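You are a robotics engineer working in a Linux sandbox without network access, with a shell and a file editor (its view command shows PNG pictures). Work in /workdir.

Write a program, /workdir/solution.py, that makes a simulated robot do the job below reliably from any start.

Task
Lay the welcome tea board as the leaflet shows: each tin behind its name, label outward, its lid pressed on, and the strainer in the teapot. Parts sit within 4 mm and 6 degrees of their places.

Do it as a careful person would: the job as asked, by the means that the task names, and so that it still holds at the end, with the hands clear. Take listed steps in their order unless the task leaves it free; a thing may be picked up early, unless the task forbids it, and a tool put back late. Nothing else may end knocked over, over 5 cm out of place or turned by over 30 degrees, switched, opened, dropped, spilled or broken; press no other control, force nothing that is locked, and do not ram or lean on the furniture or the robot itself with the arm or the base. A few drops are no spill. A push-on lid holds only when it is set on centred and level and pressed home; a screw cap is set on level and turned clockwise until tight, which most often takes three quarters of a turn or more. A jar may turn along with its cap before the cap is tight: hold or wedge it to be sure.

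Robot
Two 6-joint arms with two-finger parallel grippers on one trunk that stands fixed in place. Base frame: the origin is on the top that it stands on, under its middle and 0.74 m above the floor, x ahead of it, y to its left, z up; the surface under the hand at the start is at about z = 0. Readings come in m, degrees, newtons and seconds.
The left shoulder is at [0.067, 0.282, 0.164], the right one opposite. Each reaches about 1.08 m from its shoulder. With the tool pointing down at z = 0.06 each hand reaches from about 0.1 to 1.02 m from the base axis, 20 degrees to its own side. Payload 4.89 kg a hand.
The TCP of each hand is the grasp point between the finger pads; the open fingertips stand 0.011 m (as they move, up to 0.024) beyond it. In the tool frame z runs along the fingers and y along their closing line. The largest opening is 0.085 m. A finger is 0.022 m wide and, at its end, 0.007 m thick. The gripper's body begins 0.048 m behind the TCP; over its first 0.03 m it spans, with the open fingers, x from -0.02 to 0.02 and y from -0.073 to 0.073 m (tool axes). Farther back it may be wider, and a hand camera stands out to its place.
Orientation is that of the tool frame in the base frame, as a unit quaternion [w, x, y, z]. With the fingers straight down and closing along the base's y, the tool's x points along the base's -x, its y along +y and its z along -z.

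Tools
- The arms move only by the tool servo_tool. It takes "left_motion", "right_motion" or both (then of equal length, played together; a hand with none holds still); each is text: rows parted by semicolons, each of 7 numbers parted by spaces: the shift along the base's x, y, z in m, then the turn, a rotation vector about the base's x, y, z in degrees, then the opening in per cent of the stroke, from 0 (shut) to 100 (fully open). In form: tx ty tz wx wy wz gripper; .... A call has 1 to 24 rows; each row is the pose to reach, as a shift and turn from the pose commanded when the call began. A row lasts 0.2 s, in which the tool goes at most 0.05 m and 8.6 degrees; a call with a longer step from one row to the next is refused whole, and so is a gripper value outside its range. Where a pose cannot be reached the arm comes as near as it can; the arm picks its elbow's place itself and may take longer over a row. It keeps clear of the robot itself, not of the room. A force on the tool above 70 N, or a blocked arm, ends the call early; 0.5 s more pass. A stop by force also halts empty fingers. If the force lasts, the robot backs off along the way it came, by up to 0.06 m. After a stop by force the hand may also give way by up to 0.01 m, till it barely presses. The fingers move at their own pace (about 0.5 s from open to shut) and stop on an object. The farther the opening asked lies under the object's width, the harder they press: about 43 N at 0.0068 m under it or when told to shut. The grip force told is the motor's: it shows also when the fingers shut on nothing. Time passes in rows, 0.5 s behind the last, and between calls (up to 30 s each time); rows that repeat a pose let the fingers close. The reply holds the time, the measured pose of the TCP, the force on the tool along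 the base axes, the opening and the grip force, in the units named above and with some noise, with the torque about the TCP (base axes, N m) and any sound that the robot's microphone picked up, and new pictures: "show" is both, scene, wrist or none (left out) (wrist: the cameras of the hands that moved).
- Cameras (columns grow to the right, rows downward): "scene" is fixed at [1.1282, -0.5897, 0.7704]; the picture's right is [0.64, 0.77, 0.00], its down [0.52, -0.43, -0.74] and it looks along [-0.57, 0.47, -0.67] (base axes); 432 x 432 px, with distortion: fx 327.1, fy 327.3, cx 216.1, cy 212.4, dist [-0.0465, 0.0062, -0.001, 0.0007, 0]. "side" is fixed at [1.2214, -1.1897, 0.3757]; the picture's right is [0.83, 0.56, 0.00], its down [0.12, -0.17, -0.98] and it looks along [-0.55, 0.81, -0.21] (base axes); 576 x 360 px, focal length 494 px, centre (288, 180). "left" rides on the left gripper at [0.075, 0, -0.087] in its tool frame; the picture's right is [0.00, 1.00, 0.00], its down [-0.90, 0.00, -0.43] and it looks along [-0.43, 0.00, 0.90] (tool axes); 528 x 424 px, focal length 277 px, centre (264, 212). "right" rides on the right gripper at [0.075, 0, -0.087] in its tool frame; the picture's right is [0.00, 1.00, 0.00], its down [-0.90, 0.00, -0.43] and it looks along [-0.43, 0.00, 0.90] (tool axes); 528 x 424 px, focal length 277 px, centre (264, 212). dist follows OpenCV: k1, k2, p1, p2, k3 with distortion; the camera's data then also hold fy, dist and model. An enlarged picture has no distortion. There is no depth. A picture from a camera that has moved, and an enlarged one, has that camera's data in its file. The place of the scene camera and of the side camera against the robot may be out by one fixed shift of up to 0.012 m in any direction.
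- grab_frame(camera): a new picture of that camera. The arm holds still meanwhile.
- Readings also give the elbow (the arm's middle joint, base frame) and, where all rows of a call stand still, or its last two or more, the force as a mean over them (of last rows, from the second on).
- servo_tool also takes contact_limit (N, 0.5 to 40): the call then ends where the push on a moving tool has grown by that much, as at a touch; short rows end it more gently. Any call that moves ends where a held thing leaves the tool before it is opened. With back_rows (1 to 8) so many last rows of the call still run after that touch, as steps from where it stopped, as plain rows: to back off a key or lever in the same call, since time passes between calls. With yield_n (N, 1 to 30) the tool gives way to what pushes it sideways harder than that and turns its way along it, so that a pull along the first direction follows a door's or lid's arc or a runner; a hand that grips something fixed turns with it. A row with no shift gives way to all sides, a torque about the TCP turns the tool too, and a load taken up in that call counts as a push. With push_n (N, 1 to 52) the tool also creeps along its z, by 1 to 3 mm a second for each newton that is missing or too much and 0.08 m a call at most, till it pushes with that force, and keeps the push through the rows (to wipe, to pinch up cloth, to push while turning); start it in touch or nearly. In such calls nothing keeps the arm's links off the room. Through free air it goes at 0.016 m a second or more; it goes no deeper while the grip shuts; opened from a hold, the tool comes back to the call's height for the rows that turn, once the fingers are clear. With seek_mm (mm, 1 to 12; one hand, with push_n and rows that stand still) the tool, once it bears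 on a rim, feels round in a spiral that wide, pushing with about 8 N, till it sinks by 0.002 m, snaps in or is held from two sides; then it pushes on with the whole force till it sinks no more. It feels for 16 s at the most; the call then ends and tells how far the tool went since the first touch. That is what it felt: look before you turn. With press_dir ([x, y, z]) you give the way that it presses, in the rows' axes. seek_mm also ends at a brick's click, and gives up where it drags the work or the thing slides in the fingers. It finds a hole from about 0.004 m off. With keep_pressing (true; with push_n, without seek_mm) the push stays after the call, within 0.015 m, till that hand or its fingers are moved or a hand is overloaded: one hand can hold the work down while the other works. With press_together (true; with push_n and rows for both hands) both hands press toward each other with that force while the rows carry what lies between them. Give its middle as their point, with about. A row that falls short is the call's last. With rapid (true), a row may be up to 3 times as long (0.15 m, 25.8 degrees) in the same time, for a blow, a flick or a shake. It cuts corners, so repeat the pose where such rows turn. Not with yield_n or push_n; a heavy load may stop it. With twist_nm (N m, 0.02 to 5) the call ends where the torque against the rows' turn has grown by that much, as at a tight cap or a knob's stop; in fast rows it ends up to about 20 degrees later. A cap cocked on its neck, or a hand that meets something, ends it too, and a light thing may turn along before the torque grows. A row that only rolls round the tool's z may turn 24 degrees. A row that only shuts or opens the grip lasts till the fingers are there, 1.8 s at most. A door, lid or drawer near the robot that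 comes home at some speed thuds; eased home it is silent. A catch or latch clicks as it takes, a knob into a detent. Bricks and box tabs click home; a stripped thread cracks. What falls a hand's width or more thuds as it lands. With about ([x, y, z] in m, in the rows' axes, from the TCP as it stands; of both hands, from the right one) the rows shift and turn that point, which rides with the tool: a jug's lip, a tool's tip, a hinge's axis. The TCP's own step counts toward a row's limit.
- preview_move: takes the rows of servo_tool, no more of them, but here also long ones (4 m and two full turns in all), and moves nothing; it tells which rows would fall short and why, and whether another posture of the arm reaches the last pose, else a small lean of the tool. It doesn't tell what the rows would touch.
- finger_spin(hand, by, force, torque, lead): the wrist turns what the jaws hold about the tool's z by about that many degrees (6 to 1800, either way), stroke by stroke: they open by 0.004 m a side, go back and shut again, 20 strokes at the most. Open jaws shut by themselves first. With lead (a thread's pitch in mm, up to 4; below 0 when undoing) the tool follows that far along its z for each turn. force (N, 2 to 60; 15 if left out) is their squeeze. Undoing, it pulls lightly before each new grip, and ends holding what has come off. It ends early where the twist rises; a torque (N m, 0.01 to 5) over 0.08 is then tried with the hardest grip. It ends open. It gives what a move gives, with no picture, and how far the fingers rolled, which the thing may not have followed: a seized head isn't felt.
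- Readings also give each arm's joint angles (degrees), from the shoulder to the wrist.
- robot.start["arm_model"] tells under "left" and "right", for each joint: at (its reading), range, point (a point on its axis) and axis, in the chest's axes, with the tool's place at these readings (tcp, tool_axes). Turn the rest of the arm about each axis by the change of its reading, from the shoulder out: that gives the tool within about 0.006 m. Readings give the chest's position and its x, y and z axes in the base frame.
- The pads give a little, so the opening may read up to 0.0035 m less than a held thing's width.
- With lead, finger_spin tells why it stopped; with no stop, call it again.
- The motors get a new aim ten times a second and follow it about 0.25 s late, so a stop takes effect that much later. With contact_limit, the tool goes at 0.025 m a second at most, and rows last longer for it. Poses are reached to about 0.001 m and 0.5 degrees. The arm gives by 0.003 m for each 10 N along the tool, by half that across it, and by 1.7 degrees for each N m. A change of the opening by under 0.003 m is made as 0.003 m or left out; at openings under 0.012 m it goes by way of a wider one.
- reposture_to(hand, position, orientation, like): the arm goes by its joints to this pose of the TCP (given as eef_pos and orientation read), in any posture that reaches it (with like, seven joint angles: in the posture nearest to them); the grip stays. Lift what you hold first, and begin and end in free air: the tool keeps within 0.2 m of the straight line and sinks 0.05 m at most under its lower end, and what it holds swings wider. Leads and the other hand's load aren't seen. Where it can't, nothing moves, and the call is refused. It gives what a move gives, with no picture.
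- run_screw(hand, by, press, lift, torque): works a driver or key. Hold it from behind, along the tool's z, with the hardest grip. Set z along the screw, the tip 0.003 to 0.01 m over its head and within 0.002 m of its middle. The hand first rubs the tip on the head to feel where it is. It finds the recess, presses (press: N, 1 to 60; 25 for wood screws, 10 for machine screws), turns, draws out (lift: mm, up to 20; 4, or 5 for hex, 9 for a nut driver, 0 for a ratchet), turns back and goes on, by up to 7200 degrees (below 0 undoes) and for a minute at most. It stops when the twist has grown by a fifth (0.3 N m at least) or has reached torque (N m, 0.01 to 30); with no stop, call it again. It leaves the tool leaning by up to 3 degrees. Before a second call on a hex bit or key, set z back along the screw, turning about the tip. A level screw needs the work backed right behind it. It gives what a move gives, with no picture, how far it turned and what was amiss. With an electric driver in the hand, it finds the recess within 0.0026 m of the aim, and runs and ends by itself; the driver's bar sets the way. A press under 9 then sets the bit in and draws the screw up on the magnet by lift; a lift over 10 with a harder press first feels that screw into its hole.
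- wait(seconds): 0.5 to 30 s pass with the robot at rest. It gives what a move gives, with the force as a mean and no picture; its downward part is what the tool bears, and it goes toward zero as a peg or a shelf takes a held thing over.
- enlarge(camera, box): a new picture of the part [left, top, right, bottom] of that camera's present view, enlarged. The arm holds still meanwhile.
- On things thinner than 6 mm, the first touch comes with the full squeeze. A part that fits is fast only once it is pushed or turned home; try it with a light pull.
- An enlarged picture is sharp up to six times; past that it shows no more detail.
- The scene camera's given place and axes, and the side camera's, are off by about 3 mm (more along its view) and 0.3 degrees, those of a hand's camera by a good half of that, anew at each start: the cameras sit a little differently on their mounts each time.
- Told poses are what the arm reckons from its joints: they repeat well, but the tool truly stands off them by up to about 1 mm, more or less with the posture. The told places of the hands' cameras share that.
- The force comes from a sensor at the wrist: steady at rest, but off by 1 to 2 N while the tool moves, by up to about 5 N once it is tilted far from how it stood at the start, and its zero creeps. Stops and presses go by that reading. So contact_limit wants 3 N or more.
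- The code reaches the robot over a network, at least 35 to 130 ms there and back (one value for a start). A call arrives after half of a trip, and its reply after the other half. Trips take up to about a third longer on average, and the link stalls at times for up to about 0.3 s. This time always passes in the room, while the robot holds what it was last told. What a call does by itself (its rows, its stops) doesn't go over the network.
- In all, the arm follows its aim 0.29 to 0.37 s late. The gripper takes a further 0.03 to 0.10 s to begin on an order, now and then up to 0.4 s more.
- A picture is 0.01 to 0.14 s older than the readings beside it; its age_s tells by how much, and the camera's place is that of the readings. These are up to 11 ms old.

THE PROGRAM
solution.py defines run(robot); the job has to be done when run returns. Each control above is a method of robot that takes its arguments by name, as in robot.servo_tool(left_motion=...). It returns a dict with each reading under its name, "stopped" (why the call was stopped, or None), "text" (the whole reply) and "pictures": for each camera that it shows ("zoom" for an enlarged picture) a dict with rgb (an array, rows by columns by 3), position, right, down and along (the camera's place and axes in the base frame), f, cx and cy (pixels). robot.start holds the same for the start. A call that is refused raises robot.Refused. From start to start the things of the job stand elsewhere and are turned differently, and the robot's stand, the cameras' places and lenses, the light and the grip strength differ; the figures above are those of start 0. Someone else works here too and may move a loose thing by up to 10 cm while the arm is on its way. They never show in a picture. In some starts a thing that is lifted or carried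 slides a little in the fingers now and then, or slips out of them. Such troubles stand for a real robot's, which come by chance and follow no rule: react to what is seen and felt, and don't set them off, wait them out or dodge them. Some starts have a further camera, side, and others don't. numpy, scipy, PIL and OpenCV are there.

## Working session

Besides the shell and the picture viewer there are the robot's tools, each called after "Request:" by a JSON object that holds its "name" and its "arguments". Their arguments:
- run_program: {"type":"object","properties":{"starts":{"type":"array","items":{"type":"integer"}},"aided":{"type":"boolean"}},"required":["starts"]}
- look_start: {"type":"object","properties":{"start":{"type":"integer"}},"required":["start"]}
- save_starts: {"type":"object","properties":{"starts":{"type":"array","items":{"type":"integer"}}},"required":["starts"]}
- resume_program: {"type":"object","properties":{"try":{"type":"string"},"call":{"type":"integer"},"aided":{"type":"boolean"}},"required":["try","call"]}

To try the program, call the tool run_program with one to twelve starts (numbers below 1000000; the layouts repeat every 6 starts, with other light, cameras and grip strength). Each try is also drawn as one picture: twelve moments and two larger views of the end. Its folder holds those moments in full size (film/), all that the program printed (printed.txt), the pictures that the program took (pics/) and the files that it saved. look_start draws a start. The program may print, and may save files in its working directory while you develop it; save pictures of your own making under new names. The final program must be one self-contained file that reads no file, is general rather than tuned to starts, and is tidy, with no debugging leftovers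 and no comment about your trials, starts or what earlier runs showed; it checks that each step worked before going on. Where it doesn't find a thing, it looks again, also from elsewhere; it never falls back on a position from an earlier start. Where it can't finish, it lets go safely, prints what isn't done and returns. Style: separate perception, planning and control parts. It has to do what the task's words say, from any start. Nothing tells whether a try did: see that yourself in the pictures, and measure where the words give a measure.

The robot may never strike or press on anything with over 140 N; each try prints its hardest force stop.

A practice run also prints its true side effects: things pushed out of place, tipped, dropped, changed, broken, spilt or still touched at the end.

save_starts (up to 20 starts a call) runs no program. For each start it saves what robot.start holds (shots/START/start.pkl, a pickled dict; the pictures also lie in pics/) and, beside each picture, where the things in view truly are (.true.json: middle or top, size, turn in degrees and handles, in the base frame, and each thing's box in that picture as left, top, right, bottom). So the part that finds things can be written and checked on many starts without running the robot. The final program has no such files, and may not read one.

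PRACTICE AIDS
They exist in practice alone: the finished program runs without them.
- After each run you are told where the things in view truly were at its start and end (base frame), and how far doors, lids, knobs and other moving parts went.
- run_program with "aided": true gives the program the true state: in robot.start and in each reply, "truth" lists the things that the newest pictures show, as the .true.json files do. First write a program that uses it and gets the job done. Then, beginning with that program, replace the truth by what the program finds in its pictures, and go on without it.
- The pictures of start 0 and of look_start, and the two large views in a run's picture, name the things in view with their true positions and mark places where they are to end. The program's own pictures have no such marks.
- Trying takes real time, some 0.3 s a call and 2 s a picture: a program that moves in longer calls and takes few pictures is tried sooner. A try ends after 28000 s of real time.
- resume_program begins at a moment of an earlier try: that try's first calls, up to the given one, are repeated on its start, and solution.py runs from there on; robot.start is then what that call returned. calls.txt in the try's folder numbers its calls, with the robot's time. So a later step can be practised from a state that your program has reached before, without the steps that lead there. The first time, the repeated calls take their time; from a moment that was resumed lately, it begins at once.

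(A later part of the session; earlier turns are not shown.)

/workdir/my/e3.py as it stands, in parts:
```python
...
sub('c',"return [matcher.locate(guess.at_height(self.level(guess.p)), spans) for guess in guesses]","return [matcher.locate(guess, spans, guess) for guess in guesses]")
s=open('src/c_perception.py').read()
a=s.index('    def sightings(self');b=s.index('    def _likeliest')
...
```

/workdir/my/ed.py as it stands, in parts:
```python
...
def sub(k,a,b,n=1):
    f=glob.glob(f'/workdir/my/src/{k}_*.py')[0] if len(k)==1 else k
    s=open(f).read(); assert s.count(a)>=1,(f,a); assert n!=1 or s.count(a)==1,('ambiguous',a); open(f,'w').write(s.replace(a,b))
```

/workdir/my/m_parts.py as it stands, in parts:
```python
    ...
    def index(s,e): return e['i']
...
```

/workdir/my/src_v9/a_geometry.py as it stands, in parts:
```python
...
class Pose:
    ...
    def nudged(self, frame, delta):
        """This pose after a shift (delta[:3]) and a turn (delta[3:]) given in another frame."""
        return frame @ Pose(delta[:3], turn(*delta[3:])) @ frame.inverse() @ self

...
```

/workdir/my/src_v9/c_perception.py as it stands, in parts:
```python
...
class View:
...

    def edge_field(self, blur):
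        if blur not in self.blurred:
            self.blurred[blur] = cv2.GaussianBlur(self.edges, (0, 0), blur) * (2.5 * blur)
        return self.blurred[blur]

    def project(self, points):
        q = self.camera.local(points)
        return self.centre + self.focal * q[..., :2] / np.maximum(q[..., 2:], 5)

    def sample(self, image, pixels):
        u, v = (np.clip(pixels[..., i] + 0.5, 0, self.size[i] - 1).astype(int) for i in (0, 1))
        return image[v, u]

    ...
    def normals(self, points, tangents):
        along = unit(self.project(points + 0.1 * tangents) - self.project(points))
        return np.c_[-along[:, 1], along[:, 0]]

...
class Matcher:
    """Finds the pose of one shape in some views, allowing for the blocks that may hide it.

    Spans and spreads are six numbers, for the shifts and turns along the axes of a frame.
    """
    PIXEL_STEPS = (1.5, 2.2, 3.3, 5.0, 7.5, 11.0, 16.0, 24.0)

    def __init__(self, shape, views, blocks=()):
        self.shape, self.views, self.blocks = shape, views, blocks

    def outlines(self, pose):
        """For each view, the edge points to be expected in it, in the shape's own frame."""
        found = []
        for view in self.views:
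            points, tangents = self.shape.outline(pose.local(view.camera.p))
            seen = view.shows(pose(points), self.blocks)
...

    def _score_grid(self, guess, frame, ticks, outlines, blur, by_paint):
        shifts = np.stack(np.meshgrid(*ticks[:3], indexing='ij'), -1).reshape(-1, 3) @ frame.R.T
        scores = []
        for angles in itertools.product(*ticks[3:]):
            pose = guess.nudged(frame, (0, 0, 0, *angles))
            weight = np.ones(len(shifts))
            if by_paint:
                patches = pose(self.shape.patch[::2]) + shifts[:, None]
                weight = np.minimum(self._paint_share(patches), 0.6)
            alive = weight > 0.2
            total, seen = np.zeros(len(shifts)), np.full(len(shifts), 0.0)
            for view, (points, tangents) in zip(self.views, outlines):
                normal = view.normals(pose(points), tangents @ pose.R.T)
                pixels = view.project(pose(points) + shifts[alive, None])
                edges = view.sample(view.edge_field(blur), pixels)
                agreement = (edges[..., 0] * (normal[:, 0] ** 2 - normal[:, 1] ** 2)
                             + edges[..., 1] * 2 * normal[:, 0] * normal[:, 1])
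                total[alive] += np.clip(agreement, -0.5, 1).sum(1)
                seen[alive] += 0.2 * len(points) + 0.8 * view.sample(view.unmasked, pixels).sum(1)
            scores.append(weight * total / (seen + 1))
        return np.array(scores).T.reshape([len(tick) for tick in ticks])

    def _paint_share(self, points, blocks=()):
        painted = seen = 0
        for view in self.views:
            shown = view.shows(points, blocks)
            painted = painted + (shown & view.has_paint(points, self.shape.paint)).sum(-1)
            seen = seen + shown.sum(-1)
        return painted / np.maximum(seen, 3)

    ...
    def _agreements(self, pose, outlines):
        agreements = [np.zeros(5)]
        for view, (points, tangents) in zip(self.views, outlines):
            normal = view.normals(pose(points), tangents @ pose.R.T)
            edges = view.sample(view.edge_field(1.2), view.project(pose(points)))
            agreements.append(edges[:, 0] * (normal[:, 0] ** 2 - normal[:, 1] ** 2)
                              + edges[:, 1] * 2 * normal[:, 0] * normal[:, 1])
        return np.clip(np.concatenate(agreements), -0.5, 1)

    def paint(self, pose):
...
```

Request:
{"name": "run_program", "arguments": {"starts": [87,88,89,90,91,92,93,94,95,96,97,98]}}

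```text
start 87: the program ran to its end; ended at 735 s after 433 calls; force stops 0; side effects: none; picture: runs/034_start87/film.png
truly, at the start (base frame, m): bamboo tea board middle [0.491, -0.087, 0.027], turned 93.0 degrees; small water bottle middle [0.382, -0.53, 0.076], turned 92.0 degrees; small water bottle middle [0.376, -0.374, 0.076], turned 92.0 degrees; sencha tea tin middle [0.411, 0.353, 0.041], turned 92.0 degrees; breakfast tea tin middle [0.416, 0.197, 0.041], turned 92.0 degrees; jasmine tea tin middle [0.414, 0.275, 0.041], turned 92.0 degrees; teapot middle [0.516, -0.449, 0.047], turned 92.0 degrees; tea strainer middle [0.411, -0.451, 0.032], turned 92.0 degrees; teapot lid middle [0.608, -0.517, 0.022], turned 92.0 degrees; tea cup middle [0.498, 0.198, 0.032], turned 92.0 degrees; tea cup middle [0.496, 0.279, 0.032], turned 92.0 degrees; sugar jar middle [0.493, 0.358, 0.029], turned 92.0 degrees; sugar jar lid middle [0.573, 0.318, 0.022], turned 92.0 degrees; sugar spoon middle [0.602, -0.441, 0.064], turned 92.0 degrees; sugar spoon middle [0.599, -0.377, 0.064], turned 92.0 degrees; tin lid middle [0.647, 0.208, 0.013], turned -178.0 degrees
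truly, at the end (base frame, m): bamboo tea board middle [0.491, -0.087, 0.027], turned 93.0 degrees; small water bottle middle [0.419, -0.245, 0.08], turned 107.0 degrees; small water bottle middle [0.414, -0.165, 0.08], turned 93.0 degrees; sencha tea tin middle [0.409, -0.07, 0.045], turned 93.0 degrees; breakfast tea tin middle [0.407, -0.001, 0.045], turned 93.0 degrees; jasmine tea tin middle [0.404, 0.069, 0.045], turned 93.0 degrees; teapot middle [0.555, -0.197, 0.051], turned 93.0 degrees; tea strainer middle [0.555, -0.194, 0.076], turned 93.0 degrees; teapot lid middle [0.556, -0.194, 0.11], turned 93.0 degrees; tea cup middle [0.568, -0.058, 0.036], turned 92.0 degrees; tea cup middle [0.563, 0.009, 0.036], turned 92.0 degrees; sugar jar middle [0.561, 0.076, 0.033], turned 91.0 degrees; sugar jar lid middle [0.562, 0.076, 0.065], turned 91.0 degrees; sugar spoon middle [0.497, -0.032, 0.08], turned 93.0 degrees; sugar spoon middle [0.494, 0.038, 0.08], turned 93.0 degrees; tin lid middle [0.409, -0.07, 0.077], turned 152.0 degrees
the tea board is laid

start 88: the program ran to its end; ended at 734 s after 442 calls; force stops 0; side effects: none; picture: runs/034_start88/film.png
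truly, at the start (base frame, m): bamboo tea board middle [0.495, -0.074, 0.027], turned 84.0 degrees; small water bottle middle [0.406, -0.498, 0.076], turned 90.0 degrees; small water bottle middle [0.406, -0.342, 0.076], turned 90.0 degrees; sencha tea tin middle [0.374, 0.365, 0.041], turned 100.0 degrees; breakfast tea tin middle [0.4, 0.211, 0.041], turned 100.0 degrees; jasmine tea tin middle [0.387, 0.288, 0.041], turned 100.0 degrees; teapot middle [0.543, -0.423, 0.047], turned 90.0 degrees; tea strainer middle [0.438, -0.42, 0.032], turned 90.0 degrees; teapot lid middle [0.633, -0.495, 0.022], turned 90.0 degrees; tea cup middle [0.481, 0.224, 0.032], turned 100.0 degrees; tea cup middle [0.468, 0.303, 0.032], turned 100.0 degrees; sugar jar middle [0.454, 0.381, 0.029], turned 100.0 degrees; sugar jar lid middle [0.54, 0.352, 0.022], turned 100.0 degrees; sugar spoon middle [0.629, -0.418, 0.064], turned 90.0 degrees; sugar spoon middle [0.63, -0.354, 0.064], turned 90.0 degrees; tin lid middle [0.627, 0.253, 0.013], turned -170.0 degrees
truly, at the end (base frame, m): bamboo tea board middle [0.495, -0.074, 0.027], turned 84.0 degrees; small water bottle middle [0.4, -0.219, 0.08], turned 90.0 degrees; small water bottle middle [0.408, -0.141, 0.08], turned 90.0 degrees; sencha tea tin middle [0.418, -0.045, 0.045], turned 84.0 degrees; breakfast tea tin middle [0.424, 0.024, 0.045], turned 84.0 degrees; jasmine tea tin middle [0.431, 0.093, 0.045], turned 84.0 degrees; teapot middle [0.543, -0.192, 0.051], turned 85.0 degrees; tea strainer middle [0.543, -0.19, 0.076], turned 89.0 degrees; teapot lid middle [0.544, -0.19, 0.11], turned 90.0 degrees; tea cup middle [0.575, -0.057, 0.036], turned 100.0 degrees; tea cup middle [0.581, 0.01, 0.036], turned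 100.0 degrees; sugar jar middle [0.589, 0.078, 0.033], turned 100.0 degrees; sugar jar lid middle [0.589, 0.078, 0.065], turned 100.0 degrees; sugar spoon middle [0.51, -0.019, 0.08], turned 84.0 degrees; sugar spoon middle [0.518, 0.05, 0.08], turned 84.0 degrees; tin lid middle [0.418, -0.045, 0.077], turned 176.0 degrees
the tea board is laid

start 89: the program ran to its end; ended at 800 s after 449 calls; force stops 0; side effects: none; picture: runs/034_start89/film.png
truly, at the start (base frame, m): bamboo tea board middle [0.486, -0.08, 0.027], turned 92.0 degrees; small water bottle middle [0.407, -0.506, 0.076], turned 86.0 degrees; small water bottle middle [0.417, -0.351, 0.076], turned 86.0 degrees; sencha tea tin middle [0.406, 0.367, 0.041], turned 90.0 degrees; breakfast tea tin middle [0.406, 0.211, 0.041], turned 90.0 degrees; jasmine tea tin middle [0.406, 0.289, 0.041], turned 90.0 degrees; teapot middle [0.549, -0.44, 0.047], turned 86.0 degrees; tea strainer middle [0.444, -0.431, 0.032], turned 86.0 degrees; teapot lid middle [0.634, -0.517, 0.022], turned 86.0 degrees; tea cup middle [0.488, 0.21, 0.032], turned 90.0 degrees; tea cup middle [0.488, 0.291, 0.032], turned 90.0 degrees; sugar jar middle [0.488, 0.37, 0.029], turned 90.0 degrees; sugar jar lid middle [0.567, 0.327, 0.022], turned 90.0 degrees; sugar spoon middle [0.635, -0.44, 0.064], turned 86.0 degrees; sugar spoon middle [0.64, -0.376, 0.064], turned 86.0 degrees; tin lid middle [0.637, 0.215, 0.013], turned -180.0 degrees
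truly, at the end (base frame, m): bamboo tea board middle [0.486, -0.08, 0.027], turned 92.0 degrees; small water bottle middle [0.413, -0.237, 0.08], turned 71.0 degrees; small water bottle middle [0.409, -0.158, 0.08], turned 87.0 degrees; sencha tea tin middle [0.406, -0.063, 0.045], turned 92.0 degrees; breakfast tea tin middle [0.403, 0.007, 0.045], turned 92.0 degrees; jasmine tea tin middle [0.401, 0.077, 0.045], turned 92.0 degrees; teapot middle [0.551, -0.191, 0.051], turned 93.0 degrees; tea strainer middle [0.551, -0.187, 0.076], turned 102.0 degrees; teapot lid middle [0.551, -0.187, 0.11], turned 86.0 degrees; tea cup middle [0.563, -0.052, 0.036], turned 89.0 degrees; tea cup middle [0.561, 0.015, 0.036], turned 91.0 degrees; sugar jar middle [0.557, 0.083, 0.033], turned 75.0 degrees; sugar jar lid middle [0.557, 0.083, 0.065], turned 90.0 degrees; sugar spoon middle [0.493, -0.024, 0.08], turned 92.0 degrees; sugar spoon middle [0.492, 0.045, 0.08], turned 92.0 degrees; tin lid middle [0.406, -0.063, 0.077], turned 150.0 degrees
trouble: the tin lid is not where it was
the tea board is laid

start 90: the program ran to its end; ended at 734 s after 437 calls; force stops 0; side effects: none; picture: runs/034_start90/film.png
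truly, at the start (base frame, m): bamboo tea board middle [0.494, -0.08, 0.027], turned 85.0 degrees; small water bottle middle [0.373, -0.503, 0.076], turned 84.0 degrees; small water bottle middle [0.39, -0.348, 0.076], turned 84.0 degrees; sencha tea tin middle [0.376, 0.391, 0.041], turned 89.0 degrees; breakfast tea tin middle [0.374, 0.235, 0.041], turned 89.0 degrees; jasmine tea tin middle [0.375, 0.313, 0.041], turned 89.0 degrees; teapot middle [0.517, -0.442, 0.047], turned 84.0 degrees; tea strainer middle [0.413, -0.429, 0.032], turned 84.0 degrees; teapot lid middle [0.599, -0.523, 0.022], turned 84.0 degrees; tea cup middle [0.456, 0.233, 0.032], turned 89.0 degrees; tea cup middle [0.457, 0.314, 0.032], turned 89.0 degrees; sugar jar middle [0.459, 0.393, 0.029], turned 89.0 degrees; sugar jar lid middle [0.537, 0.348, 0.022], turned 89.0 degrees; sugar spoon middle [0.604, -0.446, 0.064], turned 84.0 degrees; sugar spoon middle [0.611, -0.382, 0.064], turned 84.0 degrees; tin lid middle [0.605, 0.235, 0.013], turned 179.0 degrees
truly, at the end (base frame, m): bamboo tea board middle [0.494, -0.08, 0.027], turned 85.0 degrees; small water bottle middle [0.402, -0.227, 0.08], turned 69.0 degrees; small water bottle middle [0.408, -0.148, 0.08], turned 84.0 degrees; sencha tea tin middle [0.416, -0.053, 0.045], turned 85.0 degrees; breakfast tea tin middle [0.422, 0.016, 0.045], turned 85.0 degrees; jasmine tea tin middle [0.428, 0.086, 0.045], turned 85.0 degrees; teapot middle [0.545, -0.196, 0.051], turned 85.0 degrees; tea strainer middle [0.544, -0.194, 0.076], turned 68.0 degrees; teapot lid middle [0.545, -0.193, 0.11], turned 84.0 degrees; tea cup middle [0.573, -0.062, 0.036], turned 86.0 degrees; tea cup middle [0.579, 0.006, 0.036], turned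 89.0 degrees; sugar jar middle [0.584, 0.072, 0.033], turned 74.0 degrees; sugar jar lid middle [0.584, 0.072, 0.065], turned 89.0 degrees; sugar spoon middle [0.507, -0.026, 0.08], turned 85.0 degrees; sugar spoon middle [0.513, 0.043, 0.08], turned 85.0 degrees; tin lid middle [0.416, -0.052, 0.078], turned 179.0 degrees
the tea board is laid

start 91: the program ran to its end; ended at 755 s after 440 calls; force stops 0; side effects: none; picture: runs/034_start91/film.png
truly, at the start (base frame, m): bamboo tea board middle [0.424, -0.077, 0.027], turned 91.0 degrees; small water bottle middle [0.369, -0.512, 0.076], turned 82.0 degrees; small water bottle middle [0.391, -0.358, 0.076], turned 82.0 degrees; sencha tea tin middle [0.395, 0.389, 0.041], turned 83.0 degrees; breakfast tea tin middle [0.376, 0.234, 0.041], turned 83.0 degrees; jasmine tea tin middle [0.385, 0.312, 0.041], turned 83.0 degrees; teapot middle [0.515, -0.457, 0.047], turned 82.0 degrees; tea strainer middle [0.412, -0.44, 0.032], turned 82.0 degrees; teapot lid middle [0.594, -0.54, 0.022], turned 82.0 degrees; tea cup middle [0.457, 0.223, 0.032], turned 83.0 degrees; tea cup middle [0.467, 0.304, 0.032], turned 83.0 degrees; sugar jar middle [0.476, 0.382, 0.029], turned 83.0 degrees; sugar jar lid middle [0.55, 0.33, 0.022], turned 83.0 degrees; sugar spoon middle [0.602, -0.464, 0.064], turned 82.0 degrees; sugar spoon middle [0.611, -0.4, 0.064], turned 82.0 degrees; tin lid middle [0.606, 0.211, 0.013], turned 173.0 degrees
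truly, at the end (base frame, m): bamboo tea board middle [0.424, -0.077, 0.027], turned 91.0 degrees; small water bottle middle [0.346, -0.232, 0.08], turned 82.0 degrees; small water bottle middle [0.345, -0.154, 0.08], turned 82.0 degrees; sencha tea tin middle [0.344, -0.058, 0.045], turned 91.0 degrees; breakfast tea tin middle [0.343, 0.011, 0.045], turned 91.0 degrees; jasmine tea tin middle [0.343, 0.081, 0.045], turned 91.0 degrees; teapot middle [0.485, -0.189, 0.051], turned 90.0 degrees; tea strainer middle [0.485, -0.188, 0.076], turned 82.0 degrees; teapot lid middle [0.485, -0.188, 0.11], turned 81.0 degrees; tea cup middle [0.501, -0.051, 0.036], turned 79.0 degrees; tea cup middle [0.501, 0.016, 0.036], turned 83.0 degrees; sugar jar middle [0.5, 0.084, 0.033], turned 83.0 degrees; sugar jar lid middle [0.501, 0.084, 0.065], turned 83.0 degrees; sugar spoon middle [0.433, -0.023, 0.08], turned 91.0 degrees; sugar spoon middle [0.432, 0.048, 0.08], turned 90.0 degrees; tin lid middle [0.344, -0.058, 0.077], turned 175.0 degrees
the tea board is laid

start 92: the program ran to its end; ended at 760 s after 444 calls; force stops 0; side effects: none; picture: runs/034_start92/film.png
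truly, at the start (base frame, m): bamboo tea board middle [0.466, -0.071, 0.027], turned 94.0 degrees; small water bottle middle [0.404, -0.53, 0.076], turned 93.0 degrees; small water bottle middle [0.396, -0.374, 0.076], turned 93.0 degrees; sencha tea tin middle [0.409, 0.379, 0.041], turned 85.0 degrees; breakfast tea tin middle [0.396, 0.223, 0.041], turned 85.0 degrees; jasmine tea tin middle [0.402, 0.301, 0.041], turned 85.0 degrees; teapot middle [0.537, -0.447, 0.047], turned 93.0 degrees; tea strainer middle [0.432, -0.45, 0.032], turned 93.0 degrees; teapot lid middle [0.631, -0.514, 0.022], turned 93.0 degrees; tea cup middle [0.478, 0.216, 0.032], turned 85.0 degrees; tea cup middle [0.484, 0.296, 0.032], turned 85.0 degrees; sugar jar middle [0.491, 0.375, 0.029], turned 85.0 degrees; sugar jar lid middle [0.566, 0.326, 0.022], turned 85.0 degrees; sugar spoon middle [0.623, -0.437, 0.064], turned 93.0 degrees; sugar spoon middle [0.62, -0.373, 0.064], turned 93.0 degrees; tin lid middle [0.626, 0.208, 0.013], turned 175.0 degrees
truly, at the end (base frame, m): bamboo tea board middle [0.466, -0.071, 0.027], turned 94.0 degrees; small water bottle middle [0.398, -0.231, 0.08], turned 93.0 degrees; small water bottle middle [0.392, -0.152, 0.08], turned 93.0 degrees; sencha tea tin middle [0.385, -0.057, 0.045], turned 94.0 degrees; breakfast tea tin middle [0.379, 0.012, 0.045], turned 95.0 degrees; jasmine tea tin middle [0.375, 0.082, 0.045], turned 94.0 degrees; teapot middle [0.534, -0.179, 0.051], turned 95.0 degrees; tea strainer middle [0.533, -0.177, 0.076], turned 92.0 degrees; teapot lid middle [0.532, -0.177, 0.11], turned 94.0 degrees; tea cup middle [0.541, -0.041, 0.036], turned 85.0 degrees; tea cup middle [0.536, 0.026, 0.036], turned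 85.0 degrees; sugar jar middle [0.532, 0.094, 0.033], turned 86.0 degrees; sugar jar lid middle [0.533, 0.094, 0.065], turned 85.0 degrees; sugar spoon middle [0.47, -0.016, 0.08], turned 94.0 degrees; sugar spoon middle [0.465, 0.054, 0.08], turned 94.0 degrees; tin lid middle [0.385, -0.057, 0.077], turned 179.0 degrees
the tea board is laid

start 93: the program did not end by itself; ended at 71 s after 33 calls; force stops 0; side effects: none; picture: runs/034_start93/film.png
truly, at the start (base frame, m): bamboo tea board middle [0.491, -0.087, 0.027], turned 93.0 degrees; small water bottle middle [0.382, -0.53, 0.076], turned 92.0 degrees; small water bottle middle [0.376, -0.374, 0.076], turned 92.0 degrees; sencha tea tin middle [0.411, 0.353, 0.041], turned 92.0 degrees; breakfast tea tin middle [0.416, 0.197, 0.041], turned 92.0 degrees; jasmine tea tin middle [0.414, 0.275, 0.041], turned 92.0 degrees; teapot middle [0.516, -0.449, 0.047], turned 92.0 degrees; tea strainer middle [0.411, -0.451, 0.032], turned 92.0 degrees; teapot lid middle [0.608, -0.517, 0.022], turned 92.0 degrees; tea cup middle [0.498, 0.198, 0.032], turned 92.0 degrees; tea cup middle [0.496, 0.279, 0.032], turned 92.0 degrees; sugar jar middle [0.493, 0.358, 0.029], turned 92.0 degrees; sugar jar lid middle [0.573, 0.318, 0.022], turned 92.0 degrees; sugar spoon middle [0.602, -0.441, 0.064], turned 92.0 degrees; sugar spoon middle [0.599, -0.377, 0.064], turned 92.0 degrees; tin lid middle [0.647, 0.208, 0.013], turned -178.0 degrees
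truly, at the end (base frame, m): bamboo tea board middle [0.491, -0.087, 0.027], turned 93.0 degrees; small water bottle middle [0.382, -0.53, 0.076], turned 92.0 degrees; small water bottle middle [0.376, -0.374, 0.076], turned 92.0 degrees; sencha tea tin middle [0.411, 0.353, 0.041], turned 92.0 degrees; breakfast tea tin middle [0.416, 0.197, 0.041], turned 92.0 degrees; jasmine tea tin middle [0.414, 0.275, 0.041], turned 92.0 degrees; teapot middle [0.516, -0.449, 0.047], turned 92.0 degrees; tea strainer middle [0.411, -0.451, 0.032], turned 92.0 degrees; teapot lid middle [0.608, -0.517, 0.022], turned 92.0 degrees; tea cup middle [0.498, 0.198, 0.032], turned 92.0 degrees; tea cup middle [0.496, 0.279, 0.032], turned 92.0 degrees; sugar jar middle [0.493, 0.358, 0.029], turned 92.0 degrees; sugar jar lid middle [0.573, 0.318, 0.022], turned 92.0 degrees; sugar spoon middle [0.602, -0.441, 0.064], turned 92.0 degrees; sugar spoon middle [0.599, -0.377, 0.064], turned 92.0 degrees; tin lid middle [0.647, 0.208, 0.013], turned -178.0 degrees

start 94: the program ran to its end; ended at 754 s after 442 calls; force stops 0; side effects: none; picture: runs/034_start94/film.png
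truly, at the start (base frame, m): bamboo tea board middle [0.495, -0.074, 0.027], turned 84.0 degrees; small water bottle middle [0.406, -0.498, 0.076], turned 90.0 degrees; small water bottle middle [0.406, -0.342, 0.076], turned 90.0 degrees; sencha tea tin middle [0.374, 0.365, 0.041], turned 100.0 degrees; breakfast tea tin middle [0.4, 0.211, 0.041], turned 100.0 degrees; jasmine tea tin middle [0.387, 0.288, 0.041], turned 100.0 degrees; teapot middle [0.543, -0.423, 0.047], turned 90.0 degrees; tea strainer middle [0.438, -0.42, 0.032], turned 90.0 degrees; teapot lid middle [0.633, -0.495, 0.022], turned 90.0 degrees; tea cup middle [0.481, 0.224, 0.032], turned 100.0 degrees; tea cup middle [0.468, 0.303, 0.032], turned 100.0 degrees; sugar jar middle [0.454, 0.381, 0.029], turned 100.0 degrees; sugar jar lid middle [0.54, 0.352, 0.022], turned 100.0 degrees; sugar spoon middle [0.629, -0.418, 0.064], turned 90.0 degrees; sugar spoon middle [0.63, -0.354, 0.064], turned 90.0 degrees; tin lid middle [0.627, 0.253, 0.013], turned -170.0 degrees
truly, at the end (base frame, m): bamboo tea board middle [0.495, -0.074, 0.027], turned 84.0 degrees; small water bottle middle [0.4, -0.22, 0.08], turned 90.0 degrees; small water bottle middle [0.409, -0.139, 0.08], turned 91.0 degrees; sencha tea tin middle [0.417, -0.046, 0.045], turned 84.0 degrees; breakfast tea tin middle [0.425, 0.024, 0.045], turned 85.0 degrees; jasmine tea tin middle [0.432, 0.093, 0.045], turned 84.0 degrees; teapot middle [0.543, -0.191, 0.051], turned 84.0 degrees; tea strainer middle [0.543, -0.189, 0.076], turned 90.0 degrees; teapot lid middle [0.544, -0.189, 0.11], turned 90.0 degrees; tea cup middle [0.575, -0.057, 0.036], turned 100.0 degrees; tea cup middle [0.583, 0.01, 0.036], turned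 100.0 degrees; sugar jar middle [0.589, 0.078, 0.033], turned 100.0 degrees; sugar jar lid middle [0.589, 0.078, 0.065], turned 100.0 degrees; sugar spoon middle [0.51, -0.021, 0.08], turned 84.0 degrees; sugar spoon middle [0.516, 0.05, 0.08], turned 84.0 degrees; tin lid middle [0.417, -0.046, 0.077], turned -170.0 degrees
the tea board is laid

start 95: the program ran to its end; ended at 744 s after 442 calls; force stops 0; side effects: none; picture: runs/034_start95/film.png
truly, at the start (base frame, m): bamboo tea board middle [0.486, -0.08, 0.027], turned 92.0 degrees; small water bottle middle [0.407, -0.506, 0.076], turned 86.0 degrees; small water bottle middle [0.417, -0.351, 0.076], turned 86.0 degrees; sencha tea tin middle [0.406, 0.367, 0.041], turned 90.0 degrees; breakfast tea tin middle [0.406, 0.211, 0.041], turned 90.0 degrees; jasmine tea tin middle [0.406, 0.289, 0.041], turned 90.0 degrees; teapot middle [0.549, -0.44, 0.047], turned 86.0 degrees; tea strainer middle [0.444, -0.431, 0.032], turned 86.0 degrees; teapot lid middle [0.634, -0.517, 0.022], turned 86.0 degrees; tea cup middle [0.488, 0.21, 0.032], turned 90.0 degrees; tea cup middle [0.488, 0.291, 0.032], turned 90.0 degrees; sugar jar middle [0.488, 0.37, 0.029], turned 90.0 degrees; sugar jar lid middle [0.567, 0.327, 0.022], turned 90.0 degrees; sugar spoon middle [0.635, -0.44, 0.064], turned 86.0 degrees; sugar spoon middle [0.64, -0.376, 0.064], turned 86.0 degrees; tin lid middle [0.637, 0.215, 0.013], turned -180.0 degrees
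truly, at the end (base frame, m): bamboo tea board middle [0.486, -0.08, 0.027], turned 92.0 degrees; small water bottle middle [0.412, -0.238, 0.08], turned 71.0 degrees; small water bottle middle [0.408, -0.159, 0.08], turned 87.0 degrees; sencha tea tin middle [0.406, -0.063, 0.045], turned 92.0 degrees; breakfast tea tin middle [0.403, 0.007, 0.045], turned 92.0 degrees; jasmine tea tin middle [0.401, 0.076, 0.045], turned 92.0 degrees; teapot middle [0.551, -0.191, 0.051], turned 93.0 degrees; tea strainer middle [0.551, -0.188, 0.076], turned 101.0 degrees; teapot lid middle [0.551, -0.188, 0.11], turned 86.0 degrees; tea cup middle [0.563, -0.052, 0.036], turned 90.0 degrees; tea cup middle [0.56, 0.016, 0.036], turned 91.0 degrees; sugar jar middle [0.558, 0.083, 0.033], turned 74.0 degrees; sugar jar lid middle [0.559, 0.083, 0.065], turned 90.0 degrees; sugar spoon middle [0.493, -0.024, 0.08], turned 92.0 degrees; sugar spoon middle [0.49, 0.045, 0.08], turned 92.0 degrees; tin lid middle [0.406, -0.063, 0.077], turned -179.0 degrees
the tea board is laid

start 96: the program ran to its end; ended at 801 s after 473 calls; force stops 0; side effects: none; picture: runs/034_start96/film.png
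truly, at the start (base frame, m): bamboo tea board middle [0.494, -0.08, 0.027], turned 85.0 degrees; small water bottle middle [0.373, -0.503, 0.076], turned 84.0 degrees; small water bottle middle [0.389, -0.348, 0.076], turned 84.0 degrees; sencha tea tin middle [0.377, 0.391, 0.041], turned 89.0 degrees; breakfast tea tin middle [0.374, 0.235, 0.041], turned 89.0 degrees; jasmine tea tin middle [0.375, 0.313, 0.041], turned 89.0 degrees; teapot middle [0.517, -0.442, 0.047], turned 84.0 degrees; tea strainer middle [0.413, -0.429, 0.032], turned 84.0 degrees; teapot lid middle [0.599, -0.523, 0.022], turned 84.0 degrees; tea cup middle [0.456, 0.233, 0.032], turned 89.0 degrees; tea cup middle [0.457, 0.314, 0.032], turned 89.0 degrees; sugar jar middle [0.459, 0.393, 0.029], turned 89.0 degrees; sugar jar lid middle [0.537, 0.348, 0.022], turned 89.0 degrees; sugar spoon middle [0.604, -0.446, 0.064], turned 84.0 degrees; sugar spoon middle [0.611, -0.382, 0.064], turned 84.0 degrees; tin lid middle [0.605, 0.235, 0.013], turned 179.0 degrees
truly, at the end (base frame, m): bamboo tea board middle [0.494, -0.08, 0.027], turned 85.0 degrees; small water bottle middle [0.402, -0.229, 0.08], turned 69.0 degrees; small water bottle middle [0.408, -0.148, 0.08], turned 83.0 degrees; sencha tea tin middle [0.415, -0.053, 0.045], turned 85.0 degrees; breakfast tea tin middle [0.421, 0.016, 0.045], turned 85.0 degrees; jasmine tea tin middle [0.428, 0.085, 0.045], turned 85.0 degrees; teapot middle [0.544, -0.197, 0.051], turned 86.0 degrees; tea strainer middle [0.544, -0.196, 0.076], turned 83.0 degrees; teapot lid middle [0.545, -0.196, 0.11], turned 84.0 degrees; tea cup middle [0.573, -0.061, 0.036], turned 92.0 degrees; tea cup middle [0.579, 0.006, 0.036], turned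 89.0 degrees; sugar jar middle [0.585, 0.072, 0.033], turned 74.0 degrees; sugar jar lid middle [0.585, 0.072, 0.065], turned 88.0 degrees; sugar spoon middle [0.507, -0.026, 0.08], turned 85.0 degrees; sugar spoon middle [0.514, 0.044, 0.08], turned 85.0 degrees; tin lid middle [0.415, -0.053, 0.077], turned 179.0 degrees
trouble: the cup is not where it was
the tea board is laid

start 97: the program ran to its end; ended at 754 s after 447 calls; force stops 0; side effects: none; picture: runs/034_start97/film.png
truly, at the start (base frame, m): bamboo tea board middle [0.424, -0.077, 0.027], turned 91.0 degrees; small water bottle middle [0.369, -0.512, 0.076], turned 82.0 degrees; small water bottle middle [0.391, -0.358, 0.076], turned 82.0 degrees; sencha tea tin middle [0.395, 0.389, 0.041], turned 83.0 degrees; breakfast tea tin middle [0.376, 0.234, 0.041], turned 83.0 degrees; jasmine tea tin middle [0.385, 0.312, 0.041], turned 83.0 degrees; teapot middle [0.515, -0.457, 0.047], turned 82.0 degrees; tea strainer middle [0.412, -0.44, 0.032], turned 82.0 degrees; teapot lid middle [0.594, -0.54, 0.022], turned 82.0 degrees; tea cup middle [0.457, 0.223, 0.032], turned 83.0 degrees; tea cup middle [0.467, 0.304, 0.032], turned 83.0 degrees; sugar jar middle [0.476, 0.382, 0.029], turned 83.0 degrees; sugar jar lid middle [0.55, 0.33, 0.022], turned 83.0 degrees; sugar spoon middle [0.602, -0.464, 0.064], turned 82.0 degrees; sugar spoon middle [0.611, -0.4, 0.064], turned 82.0 degrees; tin lid middle [0.606, 0.211, 0.013], turned 173.0 degrees
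truly, at the end (base frame, m): bamboo tea board middle [0.424, -0.077, 0.027], turned 91.0 degrees; small water bottle middle [0.346, -0.233, 0.08], turned 82.0 degrees; small water bottle middle [0.345, -0.154, 0.08], turned 82.0 degrees; sencha tea tin middle [0.344, -0.058, 0.045], turned 91.0 degrees; breakfast tea tin middle [0.343, 0.011, 0.045], turned 91.0 degrees; jasmine tea tin middle [0.342, 0.081, 0.045], turned 91.0 degrees; teapot middle [0.486, -0.189, 0.051], turned 91.0 degrees; tea strainer middle [0.485, -0.187, 0.076], turned 82.0 degrees; teapot lid middle [0.485, -0.187, 0.11], turned 82.0 degrees; tea cup middle [0.501, -0.052, 0.036], turned 83.0 degrees; tea cup middle [0.501, 0.015, 0.036], turned 83.0 degrees; sugar jar middle [0.5, 0.084, 0.033], turned 84.0 degrees; sugar jar lid middle [0.501, 0.083, 0.065], turned 83.0 degrees; sugar spoon middle [0.433, -0.021, 0.08], turned 90.0 degrees; sugar spoon middle [0.432, 0.048, 0.08], turned 91.0 degrees; tin lid middle [0.344, -0.058, 0.077], turned 174.0 degrees
the tea board is laid

start 98: the program ran to its end; ended at 949 s after 508 calls; force stops 0; side effects: none; picture: runs/034_start98/film.png
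truly, at the start (base frame, m): bamboo tea board middle [0.466, -0.071, 0.027], turned 94.0 degrees; small water bottle middle [0.404, -0.53, 0.076], turned 93.0 degrees; small water bottle middle [0.396, -0.374, 0.076], turned 93.0 degrees; sencha tea tin middle [0.409, 0.379, 0.041], turned 85.0 degrees; breakfast tea tin middle [0.396, 0.223, 0.041], turned 85.0 degrees; jasmine tea tin middle [0.402, 0.301, 0.041], turned 85.0 degrees; teapot middle [0.537, -0.447, 0.047], turned 93.0 degrees; tea strainer middle [0.432, -0.45, 0.032], turned 93.0 degrees; teapot lid middle [0.631, -0.514, 0.022], turned 93.0 degrees; tea cup middle [0.478, 0.216, 0.032], turned 85.0 degrees; tea cup middle [0.484, 0.296, 0.032], turned 85.0 degrees; sugar jar middle [0.491, 0.375, 0.029], turned 85.0 degrees; sugar jar lid middle [0.566, 0.326, 0.022], turned 85.0 degrees; sugar spoon middle [0.623, -0.437, 0.064], turned 93.0 degrees; sugar spoon middle [0.62, -0.373, 0.064], turned 93.0 degrees; tin lid middle [0.626, 0.208, 0.013], turned 175.0 degrees
truly, at the end (base frame, m): bamboo tea board middle [0.466, -0.071, 0.027], turned 94.0 degrees; small water bottle middle [0.398, -0.231, 0.08], turned 93.0 degrees; small water bottle middle [0.391, -0.152, 0.08], turned 93.0 degrees; sencha tea tin middle [0.385, -0.058, 0.045], turned 94.0 degrees; breakfast tea tin middle [0.379, 0.012, 0.045], turned 94.0 degrees; jasmine tea tin middle [0.374, 0.082, 0.045], turned 94.0 degrees; teapot middle [0.533, -0.179, 0.051], turned 93.0 degrees; tea strainer middle [0.533, -0.177, 0.076], turned 92.0 degrees; teapot lid middle [0.533, -0.177, 0.11], turned 93.0 degrees; tea cup middle [0.542, -0.04, 0.036], turned 80.0 degrees; tea cup middle [0.536, 0.026, 0.036], turned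 89.0 degrees; sugar jar middle [0.532, 0.094, 0.033], turned 88.0 degrees; sugar jar lid middle [0.532, 0.094, 0.065], turned 83.0 degrees; sugar spoon middle [0.47, -0.016, 0.08], turned 94.0 degrees; sugar spoon middle [0.465, 0.054, 0.08], turned 94.0 degrees; tin lid middle [0.385, -0.058, 0.077], turned 172.0 degrees
trouble: the jasmine tin slipped out of the fingers
the tea board is laid
```

```bash
cd /workdir; ls -la runs/034_start93; cat runs/034_start93/printed.txt; cat runs/034_start93/dbg.txt | cut -c1-160; tail -8 runs/034_start93/calls.txt; free -m; nproc; cat /sys/fs/cgroup/memory.max /sys/fs/cgroup/memory.peak /sys/fs/cgroup/memory.events 2>/dev/null; df -h /workdir /tmp | cat; dmesg 2>/dev/null | tail -5
```

```text
total 1296
drwxr-xr-x   4 agent agent    4096 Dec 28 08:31 .
drwxr-xr-x 150 agent agent    4096 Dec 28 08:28 ..
-rw-r--r--   1 agent agent     662 Jan  1  1970 calls.txt
-rw-r--r--   1 agent agent    2594 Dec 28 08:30 dbg.txt
drwxr-xr-x   2 agent agent    4096 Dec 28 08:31 film
-rw-r--r--   1 agent agent 1191882 Jan  1  1970 film.png
drwxr-xr-x   2 agent agent    4096 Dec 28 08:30 pics
-rw-r--r--   1 agent agent       0 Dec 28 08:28 printed.txt
-rw-r--r--   1 agent agent  109141 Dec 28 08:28 solution.py
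2   fit LEAFLET (286.7,25.4,0.0|8.5,t0.0) d 0.2 0.8 0.0 0.0 -0.0 0.7 s0.66 p1.00
2 slide_leaflet  
6    feel {'contact_limit': 6}  z 130.8 F [ 0.9  0.5 -0.6] gap 0.0
7    feel {'contact_limit': 15}  z 130.2 F [ 0.7  0.7 -1.1] gap 0.0
10   fit LEAFLET (287.1,0.3,-0.0|8.7,t0.0) d 0.2 0.3 -0.0 0.0 -0.0 -0.4 s0.78 p1.00
10   fit LEAFLET (269.9,112.9,0.0|8.8,t0.0) d 1.2 -3.3 0.0 -0.0 -0.0 0.3 s0.41 p1.00
10   fit LEAFLET (291.9,-29.5,0.0|8.8,t0.0) d -2.0 5.2 0.0 0.0 -0.0 -0.3 s0.41 p1.00
10 find_board left
12   fit BOARD (488.9,-86.9,-0.0|2.7,t0.0) d 1.1 -0.2 -0.0 -0.0 0.0 0.1 s0.62 p0.93
17   fit BOARD (491.1,-87.0,-0.0|2.7,t0.0) d 0.0 -0.0 -0.0 -0.0 0.0 0.0 s0.66 p0.93
17   fit BOARD (491.1,-87.0,-0.0|2.7,t0.0) d -0.0 -0.0 -0.0 -0.0 -0.0 -0.0 s0.62 p1.00
17   fit BOARD (491.1,-87.0,-0.0|2.7,t0.0) d 0.0 0.0 0.0 -0.0 -0.0 -0.0 s0.61 p1.00
17 survey  
21   fit TRAY (528.5,278.1,-0.0|1.8,t0.0) d -0.7 0.1 -0.0 -0.0 -0.0 -0.2 s0.61 p1.00
21   fit TRAY (594.2,280.2,-0.0|1.8,t0.0) d 0.3 -1.0 -0.0 -0.0 -0.0 -0.2 s0.55 p1.00
21   fit TRAY (550.6,278.8,-0.0|1.8,t0.0) d 1.7 0.8 -0.0 -0.0 0.0 0.8 s0.44 p1.00
22 find_board right
24   fit BOARD (489.7,-89.9,0.0|2.6,t0.0) d -0.7 0.1 0.0 -0.0 -0.0 -0.0 s0.60 p1.00
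24   fit BOARD (489.7,-89.9,-0.0|2.6,t0.0) d -1.4 -2.9 0.0 -0.0 -0.0 -0.2 s0.60 p1.00
29   fit BOARD (490.2,-88.7,0.0|2.6,t0.0) d 0.0 -0.0 -0.0 -0.0 -0.0 -0.0 s0.61 p1.00
29   fit BOARD (490.2,-88.7,0.0|2.6,t0.0) d -0.0 -0.0 0.0 -0.0 0.0 0.0 s0.56 p1.00
29   fit BOARD (490.2,-88.7,0.0|2.6,t0.0) d -0.0 0.0 0.0 -0.0 -0.0 0.0 s0.57 p1.00
29 survey  
33   fit TRAY (494.3,-449.6,-0.0|2.0,t0.0) d -1.2 -0.4 -0.0 0.0 -0.0 0.9 s0.64 p1.00
33   fit SPOON_HOLDER (603.5,-410.2,6.0|2.2,t0.0) d -0.6 0.9 0.0 -0.0 -0.0 -1.2 s0.50 p0.97
33   fit BOTTLE (374.9,-375.2,6.0|0.0,t0.0) d -1.2 -0.3 0.0 0.0 -0.0 0.0 s0.58 p1.00
33   fit BOTTLE (380.3,-531.3,6.0|-0.0,t0.0) d -1.0 0.7 0.0 -0.0 -0.0 -0.0 s0.62 p1.00
33   fit TIN_green (411.9,352.3,6.0|2.0,t0.0) d -1.2 0.9 -0.0 0.0 0.0 2.0 s0.66 p0.72
33   fit TIN_red (416.6,196.1,6.0|2.1,t0.0) d -0.8 0.3 -0.0 -0.0 0.0 2.1 s0.65 p0.68
33   fit TIN_red (416.6,196.2,6.0|2.1,t0.0) d 3.5 -8.0 -0.0 0.0 0.0 2.1 s0.65 p0.68
33   fit TIN_blue (414.3,274.2,6.0|1.0,t0.0) d -0.9 -0.5 -0.0 0.0 0.0 1.0 s0.65 p0.90
33   fit TIN_LID (644.4,281.3,6.0|0.0,t0.0) d -0.3 0.7 -0.0 0.0 -0.0 0.0 s0.74 p1.00
33   fit TIN_LID (646.7,207.7,6.0|0.0,t0.0) d -0.4 1.2 -0.0 -0.0 -0.0 0.0 s0.73 p1.00
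33   fit TIN_LID (642.5,355.1,6.0|-0.0,t0.0) d 0.2 0.3 -0.0 0.0 -0.0 -0.0 s0.61 p1.00
33   fit TEAPOT (514.6,-448.2,6.0|2.4,t0.0) d 0.8 0.6 0.0 -0.0 -0.0 2.4 s0.48 p0.85
26 57.9 s grab_frame
27 62.8 s servo_tool
28 64.9 s servo_tool
29 65.0 s grab_frame
30 68.9 s servo_tool
31 69.0 s enlarge
32 71.0 s servo_tool
33 71.1 s enlarge
               total        used        free      shared  buff/cache   available
Mem:            3984         341        3622          13         249        3643
Swap:              0           0           0
2
Filesystem      Size  Used Avail Use% Mounted on
/dev/vda        252G  8.6G   73G  11% /
/dev/vda        252G  8.6G   73G  11% /
```

```bash
cd /workdir; ls -la --time-style=full-iso runs/034_start9[2-4]/pics | grep -E "json|:" | awk '{print $7,$9}' | awk 'NR<400' | grep -E "^ |03[0-9]_|04[0-9]_|00[0-2]_" | head -60; for d in runs/034*; do echo $d $(stat -c %y $d/printed.txt | cut -c12-19) $(tail -1 $d/dbg.txt); done; ps aux --sort=-rss | head -8
```

```text
 
00:00:00.000000000 000_left.json
00:00:00.000000000 000_left.png
00:00:00.000000000 000_right.json
00:00:00.000000000 000_right.png
00:00:00.000000000 000_scene.json
00:00:00.000000000 000_scene.png
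00:00:00.000000000 000_side.json
00:00:00.000000000 000_side.png
00:00:00.000000000 002_right.json
00:00:00.000000000 002_right.png
00:00:00.000000000 033_zoom.json
00:00:00.000000000 033_zoom.png
00:00:00.000000000 036_right.json
00:00:00.000000000 036_right.png
00:00:00.000000000 040_right.json
00:00:00.000000000 040_right.png
00:00:00.000000000 042_zoom.json
00:00:00.000000000 042_zoom.png
00:00:00.000000000 045_zoom.json
00:00:00.000000000 045_zoom.png
00:00:00.000000000 048_zoom.json
00:00:00.000000000 048_zoom.png
 
00:00:00.000000000 000_left.json
00:00:00.000000000 000_left.png
00:00:00.000000000 000_right.json
00:00:00.000000000 000_right.png
00:00:00.000000000 000_scene.json
00:00:00.000000000 000_scene.png
00:00:00.000000000 000_side.json
00:00:00.000000000 000_side.png
00:00:00.000000000 002_right.json
00:00:00.000000000 002_right.png
00:00:00.000000000 032_zoom.json
00:00:00.000000000 032_zoom.png
00:00:00.000000000 034_right.json
00:00:00.000000000 034_right.png
00:00:00.000000000 038_right.json
00:00:00.000000000 038_right.png
00:00:00.000000000 041_zoom.json
00:00:00.000000000 041_zoom.png
00:00:00.000000000 043_zoom.json
00:00:00.000000000 043_zoom.png
 
00:00:00.000000000 000_left.json
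00:00:00.000000000 000_left.png
00:00:00.000000000 000_right.json
00:00:00.000000000 000_right.png
00:00:00.000000000 000_scene.json
00:00:00.000000000 000_scene.png
00:00:00.000000000 000_side.json
00:00:00.000000000 000_side.png
00:00:00.000000000 002_right.json
00:00:00.000000000 002_right.png
00:00:00.000000000 032_zoom.json
00:00:00.000000000 032_zoom.png
00:00:00.000000000 034_right.json
00:00:00.000000000 034_right.png
00:00:00.000000000 038_right.json
runs/034_start87 08:43:32 433 END cpu 46
runs/034_start88 08:44:24 442 END cpu 49
runs/034_start89 08:45:32 449 END cpu 63
runs/034_start90 08:44:11 437 END cpu 51
runs/034_start91 08:44:28 440 END cpu 48
runs/034_start92 08:44:06 444 END cpu 51
runs/034_start93 08:28:58 33 fit TEAPOT (514.6,-448.2,6.0|2.4,t0.0) d 0.8 0.6 0.0 -0.0 -0.0 2.4 s0.48 p0.85
runs/034_start94 08:44:00 442 END cpu 48
runs/034_start95 08:44:34 442 END cpu 58
runs/034_start96 08:45:13 473 END cpu 53
runs/034_start97 08:44:32 447 END cpu 49
runs/034_start98 08:48:55 508 END cpu 99
USER       PID %CPU %MEM    VSZ   RSS TTY      STAT START   TIME COMMAND
root         1  0.5  0.3  67300 14524 ?        S<Ll Dec27   4:43 /process_api --firecracker-init --addr 0.0.0.0:2024 --max-ws-buffer-size 32768 --block-local-connections --log-vsock-port 5002 --control-vsock-port 5001 --listen-vsock-port 2024 --tcp-readiness-only --auth-required
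agent    12489  0.0  0.1   7112  4160 ?        R    08:49   0:00 ps aux --sort=-rss
agent      446  0.0  0.0   6180  3700 ?        Ss   Dec27   0:00 bash /dev/fd/3
agent    12432  0.0  0.0   6180  3440 ?        S    08:49   0:00 bash /dev/fd/3
agent    12433  5.8  0.0   5920  3208 ?        S    08:49   0:00 bash /dev/fd/3
agent    12490  0.0  0.0   7696  3108 ?        S    08:49   0:00 head -8
```

```bash
cd /workdir/my; python3 - <<'E'
from ed import sub
old=open('src/c_perception.py').read()
a=old.index("    def _score_grid(");b=old.index("    def _paint_share(")
new='''    def _score_grid(self, guess, frame, ticks, outlines, blur, by_paint):
        """Score each pose of a grid; a batch of shifts at a time, so as to need little memory."""
        shifts = np.stack(np.meshgrid(*ticks[:3], indexing='ij'), -1).reshape(-1, 3) @ frame.R.T
        batches = np.array_split(shifts, len(shifts) // self.BATCH + 1)
        scores = []
        for angles in itertools.product(*ticks[3:]):
            pose = guess.nudged(frame, (0, 0, 0, *angles))
            scores.append(np.concatenate([self._score_shifts(pose, batch, outlines, blur, by_paint)
                                          for batch in batches]))
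        return np.array(scores).T.reshape([len(tick) for tick in ticks])

    def _score_shifts(self, pose, shifts, outlines, blur, by_paint):
        weight = np.ones(len(shifts))
        if by_paint:
            patches = pose(self.shape.patch[::2]) + shifts[:, None]
            weight = np.minimum(self._paint_share(patches), 0.6)
        alive = weight > 0.2
        total, seen = np.zeros(len(shifts)), np.zeros(len(shifts))
        for view, (points, tangents) in zip(self.views, outlines):
            normal = view.normals(pose(points), tangents @ pose.R.T)
            pixels = view.project(pose(points) + shifts[alive, None])
            total[alive] += view.agreement(pixels, normal, blur).sum(1)
            seen[alive] += 0.2 * len(points) + 0.8 * view.sample(view.unmasked, pixels).sum(1)
        return weight * total / (seen + 1)

'''
sub('c',old[a:b],new)
sub('c',"    PIXEL_STEPS = (1.5, 2.2, 3.3, 5.0, 7.5, 11.0, 16.0, 24.0)\n","    PIXEL_STEPS = (1.5, 2.2, 3.3, 5.0, 7.5, 11.0, 16.0, 24.0)\n    BATCH = 1000\n")
sub('c','''    def edge_field(self, blur):
        if blur not in self.blurred:
            self.blurred[blur] = cv2.GaussianBlur(self.edges, (0, 0), blur) * (2.5 * blur)
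        return self.blurred[blur]
''','''    def agreement(self, pixels, normals, blur):
        """How well the edges near some pixels bear out edges with the given normals there."""
        if blur not in self.blurred:
            self.blurred[blur] = cv2.GaussianBlur(self.edges, (0, 0), blur) * (2.5 * blur)
        edges, (x, y) = self.sample(self.blurred[blur], pixels), normals.T
        return np.clip(edges[..., 0] * (x ** 2 - y ** 2) + edges[..., 1] * 2 * x * y, -0.5, 1)
''')
sub('c','''            edges = view.sample(view.edge_field(1.2), view.project(pose(points)))
            agreements.append(edges[:, 0] * (normal[:, 0] ** 2 - normal[:, 1] ** 2)
                              + edges[:, 1] * 2 * normal[:, 0] * normal[:, 1])
        return np.clip(np.concatenate(agreements), -0.5, 1)
''','''            agreements.append(view.agreement(view.project(pose(points)), normal, 1.2))
        return np.concatenate(agreements)
''')
E
grep -n edge_field src/*; python3 u7.py
```

```text
bare 12
numpy 28
cv2 43
ndimage 74
rotation 78
lib 87
run 90
views                peak 34 MB kept 17 rss 127 hwm 127 0.1s
leaflet              peak 25 MB kept 14 rss 152 hwm 152 0.5s
board                peak 25 MB kept 14 rss 167 hwm 167 0.7s
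tray                 peak 14 MB kept 11 rss 172 hwm 172 0.9s
tray                 peak 14 MB kept 11 rss 179 hwm 181 1.1s
standing             peak 15 MB kept 8 rss 191 hwm 191 2.9s
standing             peak 12 MB kept 8 rss 195 hwm 195 1.0s
standing             peak 6 MB kept 1 rss 198 hwm 198 1.4s
standing             peak 5 MB kept 1 rss 198 hwm 198 0.8s
standing             peak 7 MB kept 1 rss 199 hwm 199 2.9s
standing             peak 11 MB kept 1 rss 196 hwm 204 2.1s
standing             peak 11 MB kept 0 rss 196 hwm 204 2.0s
standing             peak 5 MB kept 0 rss 196 hwm 204 1.0s
standing             peak 5 MB kept 0 rss 196 hwm 204 1.0s
standing             peak 4 MB kept 0 rss 196 hwm 204 0.9s
all                  peak 12 MB kept 2 rss 196 hwm 204 16.2s
[('bottle', '(380.7,-531.8,6.0|-0.0,t0.0)'), ('bottle', '(374.7,-375.7,6.0|-0.0,t0.0)'), ('sencha tin', '(411.5,352.7,6.0|1.2,t0.0)'), ('breakfast tin', '(416.4,196.4,6.0|1.4,t0.0)'), ('jasmine tin', '(414.0,274.5,6.0|1.4,t0.0)'), ('tin lid', '(646.6,208.3,6.0|0.0,t0.0)'), ('tin lid', '(644.6,281.8,6.0|0.0,t0.0)'), ('tin lid', '(642.7,355.8,6.0|-0.0,t0.0)'), ('teapot', '(514.9,-448.3,6.0|2.3,t0.0)'), ('strainer', '(409.9,-452.4,6.0|0.0,t0.0)'), ('cup', '(498.4,198.3,6.0|-0.0,t0.0)'), ('cup', '(495.9,279.2,6.0|0.0,t0.0)'), ('sugar jar', '(493.5,358.2,6.0|0.0,t0.0)'), ('jar lid', '(573.5,317.7,6.0|0.0,t0.0)'), ('teapot lid', '(607.7,-519.0,6.0|0.0,t0.0)'), ('spoon', '(604.7,-441.9,8.0|2.2,t0.0)'), ('spoon', '(602.2,-377.9,8.0|2.2,t0.0)')]
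tumbled bottle       peak 7 MB kept 4 rss 196 hwm 204 50.5s
tumbled tin          peak 7 MB kept 4 rss 196 hwm 204 83.7s
plan                 peak 1 MB kept 1 rss 196 hwm 204 6.6s
views bytes [20.5, 20.5, 20.5, 20.5] [6, 6, 6, 6]
```

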